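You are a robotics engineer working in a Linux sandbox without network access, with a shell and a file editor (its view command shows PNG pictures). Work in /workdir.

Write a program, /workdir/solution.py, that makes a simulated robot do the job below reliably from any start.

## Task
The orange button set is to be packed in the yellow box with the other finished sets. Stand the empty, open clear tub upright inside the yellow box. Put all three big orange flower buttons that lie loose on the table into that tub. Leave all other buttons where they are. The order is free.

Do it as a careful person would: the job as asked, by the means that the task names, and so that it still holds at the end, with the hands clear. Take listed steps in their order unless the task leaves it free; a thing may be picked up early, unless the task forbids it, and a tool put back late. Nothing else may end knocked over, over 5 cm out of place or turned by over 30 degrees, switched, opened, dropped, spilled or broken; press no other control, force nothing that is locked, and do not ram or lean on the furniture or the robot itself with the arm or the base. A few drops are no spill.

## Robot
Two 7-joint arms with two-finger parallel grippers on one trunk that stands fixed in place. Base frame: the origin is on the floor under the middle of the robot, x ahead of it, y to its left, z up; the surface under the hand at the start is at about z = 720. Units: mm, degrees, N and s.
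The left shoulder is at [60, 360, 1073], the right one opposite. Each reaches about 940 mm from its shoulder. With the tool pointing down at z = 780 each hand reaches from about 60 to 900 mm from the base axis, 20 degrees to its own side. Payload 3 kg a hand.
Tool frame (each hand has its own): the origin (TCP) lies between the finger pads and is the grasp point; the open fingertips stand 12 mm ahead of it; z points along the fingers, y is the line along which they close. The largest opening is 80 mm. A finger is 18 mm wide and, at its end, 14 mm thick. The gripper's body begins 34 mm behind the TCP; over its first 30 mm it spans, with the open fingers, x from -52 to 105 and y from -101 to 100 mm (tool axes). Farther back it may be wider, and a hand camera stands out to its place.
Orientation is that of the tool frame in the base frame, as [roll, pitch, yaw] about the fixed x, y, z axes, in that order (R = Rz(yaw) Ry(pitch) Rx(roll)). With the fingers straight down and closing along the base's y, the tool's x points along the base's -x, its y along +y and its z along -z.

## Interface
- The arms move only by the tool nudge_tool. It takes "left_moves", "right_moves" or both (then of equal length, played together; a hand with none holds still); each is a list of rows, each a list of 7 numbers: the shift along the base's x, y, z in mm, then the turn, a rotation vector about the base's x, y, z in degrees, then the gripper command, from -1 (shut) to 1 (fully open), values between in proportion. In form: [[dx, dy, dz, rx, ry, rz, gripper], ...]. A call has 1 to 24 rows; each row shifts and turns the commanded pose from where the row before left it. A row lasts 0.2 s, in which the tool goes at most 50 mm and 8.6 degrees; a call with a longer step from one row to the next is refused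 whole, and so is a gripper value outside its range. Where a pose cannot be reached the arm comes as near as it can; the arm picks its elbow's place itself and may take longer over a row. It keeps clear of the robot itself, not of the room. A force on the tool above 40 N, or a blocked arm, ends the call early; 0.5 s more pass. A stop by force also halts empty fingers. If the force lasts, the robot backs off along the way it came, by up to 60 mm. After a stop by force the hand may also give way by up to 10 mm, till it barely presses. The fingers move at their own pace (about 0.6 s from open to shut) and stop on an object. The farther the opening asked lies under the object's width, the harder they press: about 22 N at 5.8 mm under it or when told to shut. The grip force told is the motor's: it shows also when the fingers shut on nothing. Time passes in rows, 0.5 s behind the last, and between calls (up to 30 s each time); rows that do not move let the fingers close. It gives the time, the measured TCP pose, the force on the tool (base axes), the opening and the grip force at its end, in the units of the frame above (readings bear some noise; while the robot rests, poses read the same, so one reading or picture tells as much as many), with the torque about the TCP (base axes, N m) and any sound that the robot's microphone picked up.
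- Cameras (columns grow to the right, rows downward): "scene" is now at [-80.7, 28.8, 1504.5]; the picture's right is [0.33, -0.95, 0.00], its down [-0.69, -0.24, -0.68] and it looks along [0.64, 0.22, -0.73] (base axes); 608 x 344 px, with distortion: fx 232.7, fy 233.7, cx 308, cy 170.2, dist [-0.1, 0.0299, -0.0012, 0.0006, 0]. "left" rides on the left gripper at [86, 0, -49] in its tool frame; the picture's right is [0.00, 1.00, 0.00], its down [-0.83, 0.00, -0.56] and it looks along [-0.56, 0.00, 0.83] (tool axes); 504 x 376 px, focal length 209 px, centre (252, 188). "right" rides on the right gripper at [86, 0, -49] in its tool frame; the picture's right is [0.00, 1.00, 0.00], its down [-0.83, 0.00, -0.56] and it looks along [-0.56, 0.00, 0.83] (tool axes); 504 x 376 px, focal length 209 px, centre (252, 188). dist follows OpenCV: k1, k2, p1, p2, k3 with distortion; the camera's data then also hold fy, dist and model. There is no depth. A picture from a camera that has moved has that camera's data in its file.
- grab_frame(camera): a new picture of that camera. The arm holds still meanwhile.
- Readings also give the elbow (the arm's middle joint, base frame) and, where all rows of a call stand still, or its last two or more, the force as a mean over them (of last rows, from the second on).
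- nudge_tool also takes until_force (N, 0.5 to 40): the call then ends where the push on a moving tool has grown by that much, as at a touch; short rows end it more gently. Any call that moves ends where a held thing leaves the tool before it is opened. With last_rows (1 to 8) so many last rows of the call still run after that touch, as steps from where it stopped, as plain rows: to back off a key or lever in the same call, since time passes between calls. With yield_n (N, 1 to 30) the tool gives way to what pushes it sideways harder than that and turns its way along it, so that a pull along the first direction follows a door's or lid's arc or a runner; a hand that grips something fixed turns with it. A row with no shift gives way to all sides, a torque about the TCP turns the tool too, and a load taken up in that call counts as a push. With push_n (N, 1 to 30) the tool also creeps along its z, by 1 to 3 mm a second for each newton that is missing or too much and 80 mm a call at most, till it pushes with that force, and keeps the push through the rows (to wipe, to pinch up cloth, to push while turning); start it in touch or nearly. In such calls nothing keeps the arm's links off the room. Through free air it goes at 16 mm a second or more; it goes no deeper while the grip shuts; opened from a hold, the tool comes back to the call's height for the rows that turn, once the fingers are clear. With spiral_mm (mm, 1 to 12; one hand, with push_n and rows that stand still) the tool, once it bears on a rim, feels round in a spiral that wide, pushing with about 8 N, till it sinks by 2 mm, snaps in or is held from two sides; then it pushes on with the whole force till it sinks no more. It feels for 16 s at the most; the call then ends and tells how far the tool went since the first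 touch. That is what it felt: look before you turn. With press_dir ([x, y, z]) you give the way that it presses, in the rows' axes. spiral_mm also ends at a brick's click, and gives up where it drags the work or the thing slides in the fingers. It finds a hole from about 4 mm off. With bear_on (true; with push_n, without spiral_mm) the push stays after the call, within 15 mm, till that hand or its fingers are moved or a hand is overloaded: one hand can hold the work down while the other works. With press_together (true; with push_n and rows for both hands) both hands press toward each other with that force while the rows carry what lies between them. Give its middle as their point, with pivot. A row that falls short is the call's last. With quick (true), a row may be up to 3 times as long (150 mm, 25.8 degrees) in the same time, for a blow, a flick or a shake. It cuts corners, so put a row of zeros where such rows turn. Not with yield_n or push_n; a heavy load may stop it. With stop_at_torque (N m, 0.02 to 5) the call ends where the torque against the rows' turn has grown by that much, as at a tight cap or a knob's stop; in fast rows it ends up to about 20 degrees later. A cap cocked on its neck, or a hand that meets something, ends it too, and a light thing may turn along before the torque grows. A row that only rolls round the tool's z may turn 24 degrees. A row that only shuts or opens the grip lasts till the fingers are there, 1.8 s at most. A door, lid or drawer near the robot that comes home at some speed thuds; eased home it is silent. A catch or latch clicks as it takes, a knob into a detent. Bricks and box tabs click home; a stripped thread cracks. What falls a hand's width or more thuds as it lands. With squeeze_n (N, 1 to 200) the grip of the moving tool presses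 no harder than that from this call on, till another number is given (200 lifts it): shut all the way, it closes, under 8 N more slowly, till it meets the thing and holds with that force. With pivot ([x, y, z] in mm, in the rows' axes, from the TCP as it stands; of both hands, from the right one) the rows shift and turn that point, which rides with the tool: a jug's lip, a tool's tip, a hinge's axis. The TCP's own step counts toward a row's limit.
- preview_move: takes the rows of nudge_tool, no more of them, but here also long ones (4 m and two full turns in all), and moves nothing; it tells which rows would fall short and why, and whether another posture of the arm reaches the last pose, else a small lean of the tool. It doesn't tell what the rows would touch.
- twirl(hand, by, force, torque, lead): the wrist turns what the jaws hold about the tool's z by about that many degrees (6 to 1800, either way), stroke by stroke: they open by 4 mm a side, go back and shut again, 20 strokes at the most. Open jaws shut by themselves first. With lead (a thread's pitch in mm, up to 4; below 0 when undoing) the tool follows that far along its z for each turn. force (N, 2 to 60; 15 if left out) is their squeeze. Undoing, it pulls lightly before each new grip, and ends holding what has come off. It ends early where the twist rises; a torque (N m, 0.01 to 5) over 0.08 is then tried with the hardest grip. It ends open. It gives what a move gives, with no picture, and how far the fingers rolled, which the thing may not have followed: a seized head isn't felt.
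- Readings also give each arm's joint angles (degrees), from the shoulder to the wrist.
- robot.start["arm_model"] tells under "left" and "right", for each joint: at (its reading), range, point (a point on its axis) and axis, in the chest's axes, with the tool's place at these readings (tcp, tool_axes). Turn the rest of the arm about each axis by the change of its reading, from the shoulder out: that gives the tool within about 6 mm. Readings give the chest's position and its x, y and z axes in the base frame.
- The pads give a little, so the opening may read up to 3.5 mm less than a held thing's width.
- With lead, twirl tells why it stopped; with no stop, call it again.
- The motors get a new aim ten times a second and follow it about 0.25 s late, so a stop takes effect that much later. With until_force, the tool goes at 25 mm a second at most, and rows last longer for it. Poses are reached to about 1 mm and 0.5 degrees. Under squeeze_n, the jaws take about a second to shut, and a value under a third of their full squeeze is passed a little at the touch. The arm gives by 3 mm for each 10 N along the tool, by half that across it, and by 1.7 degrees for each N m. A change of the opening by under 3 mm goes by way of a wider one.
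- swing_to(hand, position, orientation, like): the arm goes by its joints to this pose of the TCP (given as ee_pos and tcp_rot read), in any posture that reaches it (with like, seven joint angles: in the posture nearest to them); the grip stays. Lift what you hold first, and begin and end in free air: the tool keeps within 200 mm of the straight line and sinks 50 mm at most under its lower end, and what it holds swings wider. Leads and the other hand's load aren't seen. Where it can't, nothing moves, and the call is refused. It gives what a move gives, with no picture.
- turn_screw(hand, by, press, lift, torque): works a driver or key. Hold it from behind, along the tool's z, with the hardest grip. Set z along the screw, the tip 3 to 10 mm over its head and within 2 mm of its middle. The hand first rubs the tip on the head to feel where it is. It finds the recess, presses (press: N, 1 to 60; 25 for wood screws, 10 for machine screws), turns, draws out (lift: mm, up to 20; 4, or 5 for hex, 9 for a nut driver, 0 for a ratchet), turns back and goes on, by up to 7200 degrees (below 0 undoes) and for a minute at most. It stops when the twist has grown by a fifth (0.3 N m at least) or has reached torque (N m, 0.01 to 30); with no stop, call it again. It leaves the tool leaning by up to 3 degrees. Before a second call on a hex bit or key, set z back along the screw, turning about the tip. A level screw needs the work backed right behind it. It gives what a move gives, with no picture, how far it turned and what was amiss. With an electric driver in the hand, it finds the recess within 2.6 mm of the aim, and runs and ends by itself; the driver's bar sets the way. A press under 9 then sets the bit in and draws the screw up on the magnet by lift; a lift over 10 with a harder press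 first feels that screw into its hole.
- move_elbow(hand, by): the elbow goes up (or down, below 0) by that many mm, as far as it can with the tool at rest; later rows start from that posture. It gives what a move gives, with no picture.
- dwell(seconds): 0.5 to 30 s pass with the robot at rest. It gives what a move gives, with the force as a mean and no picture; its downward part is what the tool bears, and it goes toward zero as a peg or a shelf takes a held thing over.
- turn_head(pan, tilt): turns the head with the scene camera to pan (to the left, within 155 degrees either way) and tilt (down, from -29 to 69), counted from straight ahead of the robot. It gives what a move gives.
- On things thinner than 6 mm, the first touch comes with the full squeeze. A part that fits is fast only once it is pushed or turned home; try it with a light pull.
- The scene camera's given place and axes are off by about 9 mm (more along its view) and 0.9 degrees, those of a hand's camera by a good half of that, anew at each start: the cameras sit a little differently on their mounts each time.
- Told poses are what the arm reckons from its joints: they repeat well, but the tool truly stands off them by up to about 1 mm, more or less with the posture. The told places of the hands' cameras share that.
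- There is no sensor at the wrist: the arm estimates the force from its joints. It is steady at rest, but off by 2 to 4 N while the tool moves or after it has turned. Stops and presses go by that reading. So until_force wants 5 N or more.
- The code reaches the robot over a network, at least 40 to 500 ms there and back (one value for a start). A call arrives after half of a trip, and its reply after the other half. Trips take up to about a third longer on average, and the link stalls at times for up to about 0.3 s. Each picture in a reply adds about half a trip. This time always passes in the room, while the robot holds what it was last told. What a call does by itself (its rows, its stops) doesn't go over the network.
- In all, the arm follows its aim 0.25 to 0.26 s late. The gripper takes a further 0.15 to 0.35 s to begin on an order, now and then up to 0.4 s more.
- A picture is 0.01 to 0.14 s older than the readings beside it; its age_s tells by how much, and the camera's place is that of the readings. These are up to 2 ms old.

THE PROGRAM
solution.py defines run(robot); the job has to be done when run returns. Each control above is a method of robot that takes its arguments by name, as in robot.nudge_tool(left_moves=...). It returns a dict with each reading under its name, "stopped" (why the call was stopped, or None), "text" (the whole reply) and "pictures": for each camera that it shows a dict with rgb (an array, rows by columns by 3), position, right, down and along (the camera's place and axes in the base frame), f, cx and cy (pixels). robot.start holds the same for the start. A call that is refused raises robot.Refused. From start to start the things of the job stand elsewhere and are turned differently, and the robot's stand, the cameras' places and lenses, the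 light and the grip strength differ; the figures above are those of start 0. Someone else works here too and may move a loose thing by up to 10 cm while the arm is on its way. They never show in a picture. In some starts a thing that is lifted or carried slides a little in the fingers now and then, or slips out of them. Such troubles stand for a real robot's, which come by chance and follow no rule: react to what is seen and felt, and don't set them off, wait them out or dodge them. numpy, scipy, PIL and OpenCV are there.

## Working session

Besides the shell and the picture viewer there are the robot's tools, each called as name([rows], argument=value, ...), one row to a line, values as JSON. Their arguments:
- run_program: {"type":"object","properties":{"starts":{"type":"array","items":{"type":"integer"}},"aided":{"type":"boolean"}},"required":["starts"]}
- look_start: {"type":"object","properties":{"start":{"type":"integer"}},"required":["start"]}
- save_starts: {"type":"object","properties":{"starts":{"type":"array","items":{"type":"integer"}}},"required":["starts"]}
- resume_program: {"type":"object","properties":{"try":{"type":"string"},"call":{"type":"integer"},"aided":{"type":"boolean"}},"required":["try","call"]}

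Start 0 reads:
t: 0.0
left_ee_pos: [605.8, 182.9, 1071.2]
left_tcp_rot: [180.0, 0.0, 180.0]
left_wrist_force: [0.0, 0.0, 0.0]
left_moment: [0.0, 0.0, 0.0]
left_gripper_width: 79.9
left_gripper_force: 0.2
left_joint angles: [12.0, 4.5, 6.1, 112.9, -0.5, 62.6, 18.3]
left_elbow: [162.9, 329.0, 1382.1]
right_ee_pos: [461.7, -272.6, 1056.7]
right_tcp_rot: [179.9, -0.1, 179.9]
right_wrist_force: [0.0, 0.0, 0.0]
right_moment: [0.0, 0.0, 0.0]
right_gripper_width: 79.9
right_gripper_force: 0.0
right_joint angles: [7.4, -22.8, 4.6, 144.6, 2.3, 58.2, 10.6]
right_elbow: [13.0, -359.2, 1396.1]
chest position: [-0.2, -0.0, 1072.8]
chest axes: [[1.0, -0.0002, 0.0], [0.0002, 1.0, 0.0], [0.0, 0.0, 1.0]]
head pan, tilt: [19.0, 47.2]
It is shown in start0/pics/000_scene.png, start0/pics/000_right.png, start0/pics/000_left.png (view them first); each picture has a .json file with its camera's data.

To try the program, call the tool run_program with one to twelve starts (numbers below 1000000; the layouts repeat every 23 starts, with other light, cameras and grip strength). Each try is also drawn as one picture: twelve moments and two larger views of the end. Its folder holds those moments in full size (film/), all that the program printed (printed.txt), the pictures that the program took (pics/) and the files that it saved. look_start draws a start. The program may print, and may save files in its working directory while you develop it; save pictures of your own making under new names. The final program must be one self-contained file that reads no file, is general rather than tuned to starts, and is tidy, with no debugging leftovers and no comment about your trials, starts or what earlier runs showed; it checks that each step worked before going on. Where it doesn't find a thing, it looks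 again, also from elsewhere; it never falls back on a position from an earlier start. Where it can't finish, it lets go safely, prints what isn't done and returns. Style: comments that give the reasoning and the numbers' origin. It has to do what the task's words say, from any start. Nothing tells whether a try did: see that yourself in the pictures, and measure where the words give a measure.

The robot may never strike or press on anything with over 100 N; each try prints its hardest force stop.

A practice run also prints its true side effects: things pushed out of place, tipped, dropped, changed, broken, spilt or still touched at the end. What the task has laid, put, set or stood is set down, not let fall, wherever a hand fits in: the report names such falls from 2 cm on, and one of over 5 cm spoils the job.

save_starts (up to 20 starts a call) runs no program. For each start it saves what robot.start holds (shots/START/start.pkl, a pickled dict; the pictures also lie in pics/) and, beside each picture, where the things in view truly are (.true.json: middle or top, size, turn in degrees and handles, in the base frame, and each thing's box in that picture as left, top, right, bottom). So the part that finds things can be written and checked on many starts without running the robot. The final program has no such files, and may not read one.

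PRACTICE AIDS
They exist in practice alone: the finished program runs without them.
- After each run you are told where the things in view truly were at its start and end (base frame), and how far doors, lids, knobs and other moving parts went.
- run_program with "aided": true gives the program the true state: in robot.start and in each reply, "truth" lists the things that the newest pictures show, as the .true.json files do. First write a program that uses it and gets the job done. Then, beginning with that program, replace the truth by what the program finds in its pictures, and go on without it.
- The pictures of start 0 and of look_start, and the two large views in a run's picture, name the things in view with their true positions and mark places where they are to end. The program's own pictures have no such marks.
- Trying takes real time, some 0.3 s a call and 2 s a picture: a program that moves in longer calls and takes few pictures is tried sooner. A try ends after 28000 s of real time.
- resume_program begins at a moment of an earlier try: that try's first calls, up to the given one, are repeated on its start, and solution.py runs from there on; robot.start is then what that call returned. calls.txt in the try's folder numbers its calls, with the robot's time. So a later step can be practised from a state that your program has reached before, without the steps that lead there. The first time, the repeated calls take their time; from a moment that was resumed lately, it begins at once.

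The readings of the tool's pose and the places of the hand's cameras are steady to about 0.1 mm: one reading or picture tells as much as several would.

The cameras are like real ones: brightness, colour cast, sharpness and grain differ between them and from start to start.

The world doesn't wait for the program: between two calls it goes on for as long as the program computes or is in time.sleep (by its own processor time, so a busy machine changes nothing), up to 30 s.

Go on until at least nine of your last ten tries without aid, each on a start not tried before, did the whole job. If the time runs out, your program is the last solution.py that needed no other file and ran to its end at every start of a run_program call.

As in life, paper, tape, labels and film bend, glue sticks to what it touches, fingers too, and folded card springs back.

```bash
cd /workdir; ls -laR . | head -50; for f in start0/pics/*.json; do echo $f; cat $f; echo; done; nproc; free -g; python -V; python -c "import cv2, scipy, numpy; print(cv2.__version__, scipy.__version__, numpy.__version__)"
```

```text
.:
total 16
drwxr-xr-x  4 agent agent 4096 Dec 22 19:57 .
drwxr-xr-x 22 root  root  4096 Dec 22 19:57 ..
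drwxr-xr-x  2 agent agent 4096 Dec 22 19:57 pics
drwxr-xr-x  3 agent agent 4096 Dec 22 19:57 start0

./pics:
total 8
drwxr-xr-x 2 agent agent 4096 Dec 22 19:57 .
drwxr-xr-x 4 agent agent 4096 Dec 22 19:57 ..

./start0:
total 12
drwxr-xr-x 3 agent agent 4096 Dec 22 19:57 .
drwxr-xr-x 4 agent agent 4096 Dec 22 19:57 ..
drwxr-xr-x 2 agent agent 4096 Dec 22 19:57 pics

./start0/pics:
total 800
drwxr-xr-x 2 agent agent   4096 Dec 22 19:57 .
drwxr-xr-x 3 agent agent   4096 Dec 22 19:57 ..
-rw-r--r-- 1 agent agent    193 Jan  1  1970 000_left.json
-rw-r--r-- 1 agent agent 250601 Jan  1  1970 000_left.png
-rw-r--r-- 1 agent agent    194 Jan  1  1970 000_right.json
-rw-r--r-- 1 agent agent 235789 Jan  1  1970 000_right.png
-rw-r--r-- 1 agent agent    269 Jan  1  1970 000_scene.json
-rw-r--r-- 1 agent agent 305124 Jan  1  1970 000_scene.png
start0/pics/000_left.json
{"position": [519.5, 182.8, 1120.2], "right": [-0.0013, 1.0, 0.0013], "down": [0.8274, 0.0003, 0.5617], "along": [0.5617, 0.0017, -0.8274], "f": 208.8, "cx": 252.0, "cy": 188.0, "age_s": 0.078}
start0/pics/000_right.json
{"position": [376.0, -271.7, 1104.5], "right": [0.0012, 1.0, 0.0041], "down": [0.8281, -0.0033, 0.5606], "along": [0.5606, 0.0027, -0.8281], "f": 208.8, "cx": 252.0, "cy": 188.0, "age_s": 0.087}
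start0/pics/000_scene.json
{"position": [-80.7, 28.8, 1504.5], "right": [0.3254, -0.9456, 0.0], "down": [-0.6941, -0.2389, -0.6791], "along": [0.6422, 0.221, -0.734], "f": 232.7, "cx": 308.0, "cy": 170.2, "fy": 233.7, "dist": [-0.1, 0.0299, -0.0012, 0.0006, 0], "model": "radial", "age_s": 0.083}
2
               total        used        free      shared  buff/cache   available
Mem:               3           0           3           0           0           3
Swap:              0           0           0
Python 3.13.15
4.12.0 1.16.1 2.3.5
```

View /workdir/start0/pics/000_scene.png

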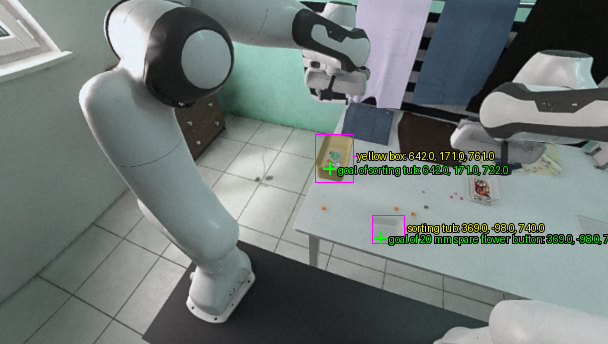

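View /workdir/start0/pics/000_left.png

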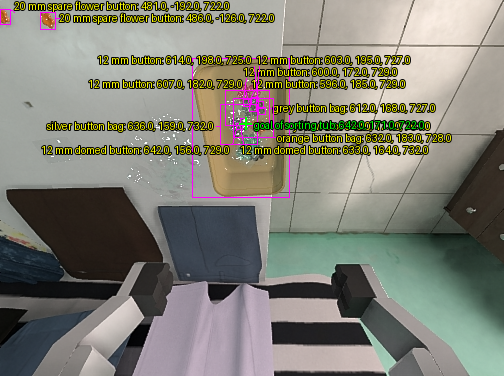

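View /workdir/start0/pics/000_right.png

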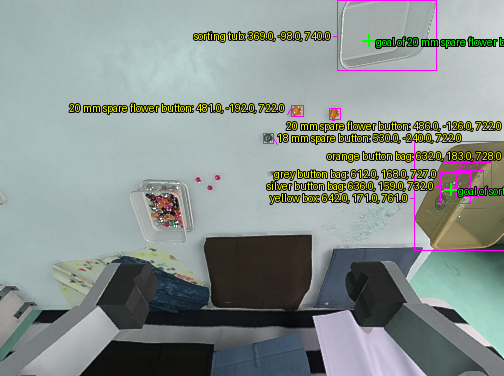

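save_starts(starts=[0,1,2,3,4,5,6,7,8,9,10,11])

```text
shots/0: start.pkl, pics/000_scene.true.json, pics/000_right.true.json, pics/000_left.true.json
shots/1: start.pkl, pics/000_scene.true.json, pics/000_right.true.json, pics/000_left.true.json
shots/2: start.pkl, pics/000_scene.true.json, pics/000_right.true.json, pics/000_left.true.json
shots/3: start.pkl, pics/000_scene.true.json, pics/000_right.true.json, pics/000_left.true.json
shots/4: start.pkl, pics/000_scene.true.json, pics/000_right.true.json, pics/000_left.true.json
shots/5: start.pkl, pics/000_scene.true.json, pics/000_right.true.json, pics/000_left.true.json
shots/6: start.pkl, pics/000_scene.true.json, pics/000_right.true.json, pics/000_left.true.json
shots/7: start.pkl, pics/000_scene.true.json, pics/000_right.true.json, pics/000_left.true.json
shots/8: start.pkl, pics/000_scene.true.json, pics/000_right.true.json, pics/000_left.true.json
shots/9: start.pkl, pics/000_scene.true.json, pics/000_right.true.json, pics/000_left.true.json
shots/10: start.pkl, pics/000_scene.true.json, pics/000_right.true.json, pics/000_left.true.json
shots/11: start.pkl, pics/000_scene.true.json, pics/000_right.true.json, pics/000_left.true.json
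```

```bash
cd /workdir; ls shots/0 shots/0/pics; for f in shots/0/pics/*.true.json; do echo $f; cat $f; echo; done; python -c "
import pickle
d=pickle.load(open('shots/0/start.pkl','rb'))
for k,v in d.items():
    if k=='pictures':
        for c,p in v.items(): print(c,{a:(b if a!='rgb' else b.shape) for a,b in p.items()})
    else: print(k,v)
"
```

```text
shots/0:
pics
start.pkl

shots/0/pics:
000_left.json
000_left.png
000_left.true.json
000_right.json
000_right.png
000_right.true.json
000_scene.json
000_scene.png
000_scene.true.json
shots/0/pics/000_left.true.json
{"time_s": 0.0, "things": [{"name": "sorting tub", "centre": [369.0, -98.0, 740.0], "size": [80.0, 110.0, 40.0], "yaw": -171.0, "tilt": 0, "foot_top_z": [720.0, 760.0]}, {"name": "yellow box", "top": [642.0, 171.0, 722.0], "size": [104.0, 190.0], "yaw": -86.0}, {"name": "20 mm spare flower button", "centre": [481.0, -192.0, 722.0], "size": [18.0, 19.0, 3.0], "yaw": -166.0, "tilt": 0, "foot_top_z": [720.0, 723.0], "box": [0, 9, 10, 24]}, {"name": "20 mm spare flower button", "centre": [486.0, -126.0, 722.0], "size": [18.0, 19.0, 3.0], "yaw": -66.0, "tilt": 0, "foot_top_z": [720.0, 723.0], "box": [40, 12, 55, 29]}, {"name": "yellow box", "centre": [642.0, 171.0, 761.0], "size": [134.0, 222.0, 82.0], "yaw": -86.0, "tilt": 0, "foot_top_z": [720.0, 802.0], "box": [192, 58, 289, 197]}, {"name": "silver button bag", "centre": [636.0, 159.0, 732.0], "corners": [[684.0, 151.0, 730.0], [665.0, 197.0, 743.0], [593.0, 169.0, 736.0], [612.0, 123.0, 724.0]], "top_z": 743.0, "own_corners": [[684.0, 151.0, 730.0], [665.0, 197.0, 743.0], [593.0, 169.0, 736.0], [612.0, 123.0, 724.0]], "lies_open": 1.0, "box": [220, 104, 257, 144]}, {"name": "12 mm domed button", "centre": [633.0, 164.0, 732.0], "size": [12.0, 11.0, 3.0],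 "yaw": -77.0, "tilt": 14, "foot_top_z": [728.0, 735.0], "box": [240, 118, 246, 125]}, {"name": "12 mm button", "centre": [596.0, 185.0, 729.0], "size": [12.0, 11.0, 3.0], "yaw": -59.0, "tilt": 3, "foot_top_z": [727.0, 731.0], "box": [251, 97, 258, 104]}, {"name": "12 mm button", "centre": [607.0, 182.0, 729.0], "size": [12.0, 11.0, 3.0], "yaw": -59.0, "tilt": 8, "foot_top_z": [727.0, 732.0], "box": [249, 104, 256, 111]}, {"name": "12 mm button", "centre": [600.0, 172.0, 729.0], "size": [12.0, 11.0, 3.0], "yaw": -75.0, "tilt": 1, "foot_top_z": [727.0, 731.0], "box": [243, 99, 250, 106]}, {"name": "18 mm spare button", "centre": [530.0, -240.0, 722.0], "size": [18.0, 17.0, 3.0], "yaw": -90.0, "tilt": 0, "foot_top_z": [720.0, 723.0]}, {"name": "12 mm button", "centre": [603.0, 195.0, 727.0], "size": [12.0, 11.0, 3.0], "yaw": -52.0, "tilt": 12, "foot_top_z": [724.0, 731.0], "box": [256, 101, 263, 108]}, {"name": "grey button bag", "centre": [612.0, 168.0, 727.0], "corners": [[648.0, 143.0, 722.0], [622.0, 216.0, 724.0], [574.0, 199.0, 732.0], [600.0, 126.0, 727.0]], "top_z": 733.0, "own_corners": [[622.0, 216.0, 724.0], [574.0, 199.0, 732.0], [600.0, 126.0, 727.0], [648.0, 143.0, 722.0]], "lies_open": 1.0, "box": [225, 90, 269, 125]}, {"name": "orange button bag", "centre": [632.0, 183.0, 728.0], "corners": [[680.0, 177.0, 722.0], [658.0, 224.0, 726.0], [589.0, 191.0, 734.0], [610.0, 144.0, 729.0]], "top_z": 736.0, "own_corners": [[680.0, 177.0, 722.0], [658.0, 224.0, 726.0], [589.0, 191.0, 734.0], [610.0, 144.0, 729.0]], "lies_open": 1.0, "box": [233, 98, 273, 137]}, {"name": "12 mm domed button", "centre": [642.0, 156.0, 729.0], "size": [12.0, 11.0, 3.0], "yaw": -77.0, "tilt": 15, "foot_top_z": [725.0, 732.0], "box": [236, 123, 242, 129]}, {"name": "12 mm button", "centre":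 [614.0, 198.0, 725.0], "size": [12.0, 11.0, 3.0], "yaw": -74.0, "tilt": 10, "foot_top_z": [722.0, 728.0], "box": [258, 107, 265, 114]}]}
shots/0/pics/000_right.true.json
{"time_s": 0.0, "things": [{"name": "sorting tub", "centre": [369.0, -98.0, 740.0], "size": [80.0, 110.0, 40.0], "yaw": -171.0, "tilt": 0, "foot_top_z": [720.0, 760.0], "box": [337, 0, 436, 70]}, {"name": "yellow box", "top": [642.0, 171.0, 722.0], "size": [104.0, 190.0], "yaw": -86.0}, {"name": "20 mm spare flower button", "centre": [481.0, -192.0, 722.0], "size": [18.0, 19.0, 3.0], "yaw": -166.0, "tilt": 0, "foot_top_z": [720.0, 723.0], "box": [291, 105, 303, 116]}, {"name": "20 mm spare flower button", "centre": [486.0, -126.0, 722.0], "size": [18.0, 19.0, 3.0], "yaw": -66.0, "tilt": 0, "foot_top_z": [720.0, 723.0], "box": [329, 108, 340, 119]}, {"name": "yellow box", "centre": [642.0, 171.0, 761.0], "size": [134.0, 222.0, 82.0], "yaw": -86.0, "tilt": 0, "foot_top_z": [720.0, 802.0], "box": [414, 141, 504, 250]}, {"name": "silver button bag", "centre": [636.0, 159.0, 732.0], "corners": [[684.0, 151.0, 730.0], [665.0, 197.0, 743.0], [593.0, 169.0, 736.0], [612.0, 123.0, 724.0]], "top_z": 743.0, "own_corners": [[684.0, 151.0, 730.0], [665.0, 197.0, 743.0], [593.0, 169.0, 736.0], [612.0, 123.0, 724.0]], "lies_open": 1.0, "box": [440, 172, 470, 203]}, {"name": "12 mm domed button", "centre": [633.0, 164.0, 732.0], "size": [12.0, 11.0, 3.0], "yaw": -77.0, "tilt": 14, "foot_top_z": [728.0, 735.0]}, {"name": "12 mm button", "centre": [596.0, 185.0, 729.0], "size": [12.0, 11.0, 3.0], "yaw": -59.0, "tilt": 3, "foot_top_z": [727.0, 731.0]}, {"name": "12 mm button", "centre": [607.0, 182.0, 729.0], "size": [12.0, 11.0, 3.0], "yaw": -59.0, "tilt": 8, "foot_top_z": [727.0, 732.0]}, {"name": "12 mm button", "centre":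 [600.0, 172.0, 729.0], "size": [12.0, 11.0, 3.0], "yaw": -75.0, "tilt": 1, "foot_top_z": [727.0, 731.0]}, {"name": "18 mm spare button", "centre": [530.0, -240.0, 722.0], "size": [18.0, 17.0, 3.0], "yaw": -90.0, "tilt": 0, "foot_top_z": [720.0, 723.0], "box": [263, 133, 273, 143]}, {"name": "12 mm button", "centre": [603.0, 195.0, 727.0], "size": [12.0, 11.0, 3.0], "yaw": -52.0, "tilt": 12, "foot_top_z": [724.0, 731.0]}, {"name": "grey button bag", "centre": [612.0, 168.0, 727.0], "corners": [[648.0, 143.0, 722.0], [622.0, 216.0, 724.0], [574.0, 199.0, 732.0], [600.0, 126.0, 727.0]], "top_z": 733.0, "own_corners": [[622.0, 216.0, 724.0], [574.0, 199.0, 732.0], [600.0, 126.0, 727.0], [648.0, 143.0, 722.0]], "lies_open": 1.0, "box": [443, 162, 491, 188]}, {"name": "orange button bag", "centre": [632.0, 183.0, 728.0], "corners": [[680.0, 177.0, 722.0], [658.0, 224.0, 726.0], [589.0, 191.0, 734.0], [610.0, 144.0, 729.0]], "top_z": 736.0, "own_corners": [[680.0, 177.0, 722.0], [658.0, 224.0, 726.0], [589.0, 191.0, 734.0], [610.0, 144.0, 729.0]], "lies_open": 1.0, "box": [456, 170, 483, 196]}, {"name": "12 mm domed button", "centre": [642.0, 156.0, 729.0], "size": [12.0, 11.0, 3.0], "yaw": -77.0, "tilt": 15, "foot_top_z": [725.0, 732.0]}, {"name": "12 mm button", "centre": [614.0, 198.0, 725.0], "size": [12.0, 11.0, 3.0], "yaw": -74.0, "tilt": 10, "foot_top_z": [722.0, 728.0]}]}
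shots/0/pics/000_scene.true.json
{"time_s": 0.0, "things": [{"name": "sorting tub", "centre": [369.0, -98.0, 740.0], "size": [80.0, 110.0, 40.0], "yaw": -171.0, "tilt": 0, "foot_top_z": [720.0, 760.0], "box": [372, 215, 404, 243]}, {"name": "yellow box", "top": [642.0, 171.0, 722.0], "size": [104.0, 190.0], "yaw": -86.0}, {"name": "20 mm spare flower button", "centre": [481.0, -192.0, 722.0], "size": [18.0, 19.0, 3.0], "yaw": -166.0, "tilt": 0, "foot_top_z": [720.0, 723.0]}, {"name": "20 mm spare flower button", "centre": [486.0, -126.0, 722.0], "size": [18.0, 19.0, 3.0], "yaw": -66.0, "tilt": 0, "foot_top_z": [720.0, 723.0]}, {"name": "yellow box", "centre": [642.0, 171.0, 761.0], "size": [134.0, 222.0, 82.0], "yaw": -86.0, "tilt": 0, "foot_top_z": [720.0, 802.0], "box": [315, 134, 353, 182]}, {"name": "silver button bag", "centre": [636.0, 159.0, 732.0], "corners": [[684.0, 151.0, 730.0], [665.0, 197.0, 743.0], [593.0, 169.0, 736.0], [612.0, 123.0, 724.0]], "top_z": 743.0, "own_corners": [[684.0, 151.0, 730.0], [665.0, 197.0, 743.0], [593.0, 169.0, 736.0], [612.0, 123.0, 724.0]], "lies_open": 1.0}, {"name": "12 mm domed button", "centre": [633.0, 164.0, 732.0], "size": [12.0, 11.0, 3.0], "yaw": -77.0, "tilt": 14, "foot_top_z": [728.0, 735.0]}, {"name": "12 mm button", "centre": [596.0, 185.0, 729.0], "size": [12.0, 11.0, 3.0], "yaw": -59.0, "tilt": 3, "foot_top_z": [727.0, 731.0]}, {"name": "12 mm button", "centre": [607.0, 182.0, 729.0], "size": [12.0, 11.0, 3.0], "yaw": -59.0, "tilt": 8, "foot_top_z": [727.0, 732.0]}, {"name": "12 mm button", "centre": [600.0, 172.0, 729.0], "size": [12.0, 11.0, 3.0], "yaw": -75.0, "tilt": 1, "foot_top_z": [727.0, 731.0]}, {"name": "18 mm spare button", "centre": [530.0, -240.0, 722.0], "size": [18.0, 17.0, 3.0], "yaw": -90.0, "tilt":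 0, "foot_top_z": [720.0, 723.0]}, {"name": "12 mm button", "centre": [603.0, 195.0, 727.0], "size": [12.0, 11.0, 3.0], "yaw": -52.0, "tilt": 12, "foot_top_z": [724.0, 731.0]}, {"name": "grey button bag", "centre": [612.0, 168.0, 727.0], "corners": [[648.0, 143.0, 722.0], [622.0, 216.0, 724.0], [574.0, 199.0, 732.0], [600.0, 126.0, 727.0]], "top_z": 733.0, "own_corners": [[622.0, 216.0, 724.0], [574.0, 199.0, 732.0], [600.0, 126.0, 727.0], [648.0, 143.0, 722.0]], "lies_open": 1.0}, {"name": "orange button bag", "centre": [632.0, 183.0, 728.0], "corners": [[680.0, 177.0, 722.0], [658.0, 224.0, 726.0], [589.0, 191.0, 734.0], [610.0, 144.0, 729.0]], "top_z": 736.0, "own_corners": [[680.0, 177.0, 722.0], [658.0, 224.0, 726.0], [589.0, 191.0, 734.0], [610.0, 144.0, 729.0]], "lies_open": 1.0}, {"name": "12 mm domed button", "centre": [642.0, 156.0, 729.0], "size": [12.0, 11.0, 3.0], "yaw": -77.0, "tilt": 15, "foot_top_z": [725.0, 732.0]}, {"name": "12 mm button", "centre": [614.0, 198.0, 725.0], "size": [12.0, 11.0, 3.0], "yaw": -74.0, "tilt": 10, "foot_top_z": [722.0, 728.0]}]}
stopped None
text t: 0.0
left_ee_pos: [605.8, 182.9, 1071.2]
left_tcp_rot: [180.0, 0.0, 180.0]
left_wrist_force: [0.0, 0.0, 0.0]
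left_moment: [0.0, 0.0, 0.0]
left_gripper_width: 79.9
left_gripper_force: 0.2
left_joint angles: [12.0, 4.5, 6.1, 112.9, -0.5, 62.6, 18.3]
left_elbow: [162.9, 329.0, 1382.1]
right_ee_pos: [461.7, -272.6, 1056.7]
right_tcp_rot: [179.9, -0.1, 179.9]
right_wrist_force: [0.0, 0.0, 0.0]
right_moment: [0.0, 0.0, 0.0]
right_gripper_width: 79.9
right_gripper_force: 0.0
right_joint angles: [7.4, -22.8, 4.6, 144.6, 2.3, 58.2, 10.6]
right_elbow: [13.0, -359.2, 1396.1]
chest position: [-0.2, -0.0, 1072.8]
chest axes: [[1.0, -0.0002, 0.0], [0.0002, 1.0, 0.0], [0.0, 0.0, 1.0]]
head pan, tilt: [19.0, 47.2]
t 0.0
left_ee_pos [605.8, 182.9, 1071.2]
left_tcp_rot [180.0, 0.0, 180.0]
left_wrist_force [0.0, 0.0, 0.0]
left_moment [0.0, 0.0, 0.0]
left_gripper_width 79.9
left_gripper_force 0.2
left_joint angles [12.0, 4.5, 6.1, 112.9, -0.5, 62.6, 18.3]
left_elbow [162.9, 329.0, 1382.1]
right_ee_pos [461.7, -272.6, 1056.7]
right_tcp_rot [179.9, -0.1, 179.9]
right_wrist_force [0.0, 0.0, 0.0]
right_moment [0.0, 0.0, 0.0]
right_gripper_width 79.9
right_gripper_force 0.0
right_joint angles [7.4, -22.8, 4.6, 144.6, 2.3, 58.2, 10.6]
right_elbow [13.0, -359.2, 1396.1]
chest position [-0.2, -0.0, 1072.8]
chest axes [[1.0, -0.0002, 0.0], [0.0002, 1.0, 0.0], [0.0, 0.0, 1.0]]
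head pan, tilt [19.0, 47.2]
scene {'position': array([ -80.7,   28.8, 1504.5]), 'right': array([ 0.3254, -0.9456,  0.    ]), 'down': array([-0.6941, -0.2389, -0.6791]), 'along': array([ 0.6422,  0.221 , -0.734 ]), 'f': 232.7, 'cx': 308.0, 'cy': 170.2, 'fy': 233.7, 'dist': array([-0.1   ,  0.0299, -0.0012,  0.0006,  0.    ]), 'model': 'radial', 'age_s': 0.083, 'rgb': (344, 608, 3)}
right {'position': array([ 376. , -271.7, 1104.5]), 'right': array([0.0012, 1.    , 0.0041]), 'down': array([ 0.8281, -0.0033,  0.5606]), 'along': array([ 0.5606,  0.0027, -0.8281]), 'f': 208.8, 'cx': 252.0, 'cy': 188.0, 'age_s': 0.087, 'rgb': (376, 504, 3)}
left {'position': array([ 519.5,  182.8, 1120.2]), 'right': array([-0.0013,  1.    ,  0.0013]), 'down': array([8.274e-01, 3.000e-04, 5.617e-01]), 'along': array([ 0.5617,  0.0017, -0.8274]), 'f': 208.8, 'cx': 252.0, 'cy': 188.0, 'age_s': 0.078, 'rgb': (376, 504, 3)}
arm_model {'left': {'at': [12.04, 4.51, 6.07, 112.91, -0.52, 62.61, 18.34], 'range': [[-164.0, 164.0], [-99.0, 99.0], [-164.0, 164.0], [6.0, 174.0], [-164.0, 164.0], [-33.0, 179.0], [-209.0, 119.0]], 'point': [[60.0, 360.0, 0.0], [60.0, 360.0, 0.0], [84.3, 354.8, 315.0], [162.4, 329.2, 308.6], [522.4, 210.8, 205.2], [522.4, 210.8, 205.2], [605.9, 183.1, 98.2]], 'axis': [[0.0, 0.0, -1.0], [0.2086, 0.978, 0.0], [-0.0768, 0.0164, -0.9969], [0.3105, 0.9506, -0.0083], [-0.8428, 0.2793, 0.46], [0.3144, 0.9493, -0.0003], [0.0001, 0.0003, 1.0]], 'slides': [False, False, False, False, False, False, False], 'tcp': [605.9, 183.1, -1.8], 'tool_axes': [[-1.0, -0.0002, 0.0001], [-0.0002, 1.0, -0.0002], [-0.0001, -0.0003, -1.0]]}, 'right': {'at': [7.38, -22.83, 4.62, 144.63, 2.29, 58.21, 10.56], 'range': [[-164.0, 164.0], [-99.0, 99.0], [-164.0, 164.0], [6.0, 174.0], [-164.0, 164.0], [-33.0, 179.0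], [-209.0, 119.0]], 'point': [[60.0, -360.0, 0.0], [60.0, -360.0, 0.0], [-61.6, -375.8, 291.2], [12.7, -359.4, 323.1], [375.6, -288.9, 190.6], [375.6, -288.9, 190.6], [462.0, -272.7, 83.5]], 'axis': [[0.0, 0.0, 1.0], [-0.1285, 0.9917, 0.0], [-0.3848, -0.0499, 0.9216], [-0.2017, 0.9789, -0.0313], [0.8352, 0.1552, -0.5277], [-0.1812, 0.9835, 0.0026], [-0.0015, 0.0024, -1.0]], 'slides': [False, False, False, False, False, False, False], 'tcp': [461.8, -272.4, -16.5], 'tool_axes': [[-1.0, 0.0021, 0.0015], [0.0021, 1.0, 0.0024], [-0.0015, 0.0024, -1.0]]}}
```

save_starts(starts=[12,13,14,15,16,17,18,19,20,21,22])

```text
shots/12: start.pkl, pics/000_scene.true.json, pics/000_right.true.json, pics/000_left.true.json
shots/13: start.pkl, pics/000_scene.true.json, pics/000_right.true.json, pics/000_left.true.json
shots/14: start.pkl, pics/000_scene.true.json, pics/000_right.true.json, pics/000_left.true.json
shots/15: start.pkl, pics/000_scene.true.json, pics/000_right.true.json, pics/000_left.true.json
shots/16: start.pkl, pics/000_scene.true.json, pics/000_right.true.json, pics/000_left.true.json
shots/17: start.pkl, pics/000_scene.true.json, pics/000_right.true.json, pics/000_left.true.json
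shots/18: start.pkl, pics/000_scene.true.json, pics/000_right.true.json, pics/000_left.true.json
shots/19: start.pkl, pics/000_scene.true.json, pics/000_right.true.json, pics/000_left.true.json
shots/20: start.pkl, pics/000_scene.true.json, pics/000_right.true.json, pics/000_left.true.json
shots/21: start.pkl, pics/000_scene.true.json, pics/000_right.true.json, pics/000_left.true.json
shots/22: start.pkl, pics/000_scene.true.json, pics/000_right.true.json, pics/000_left.true.json
```

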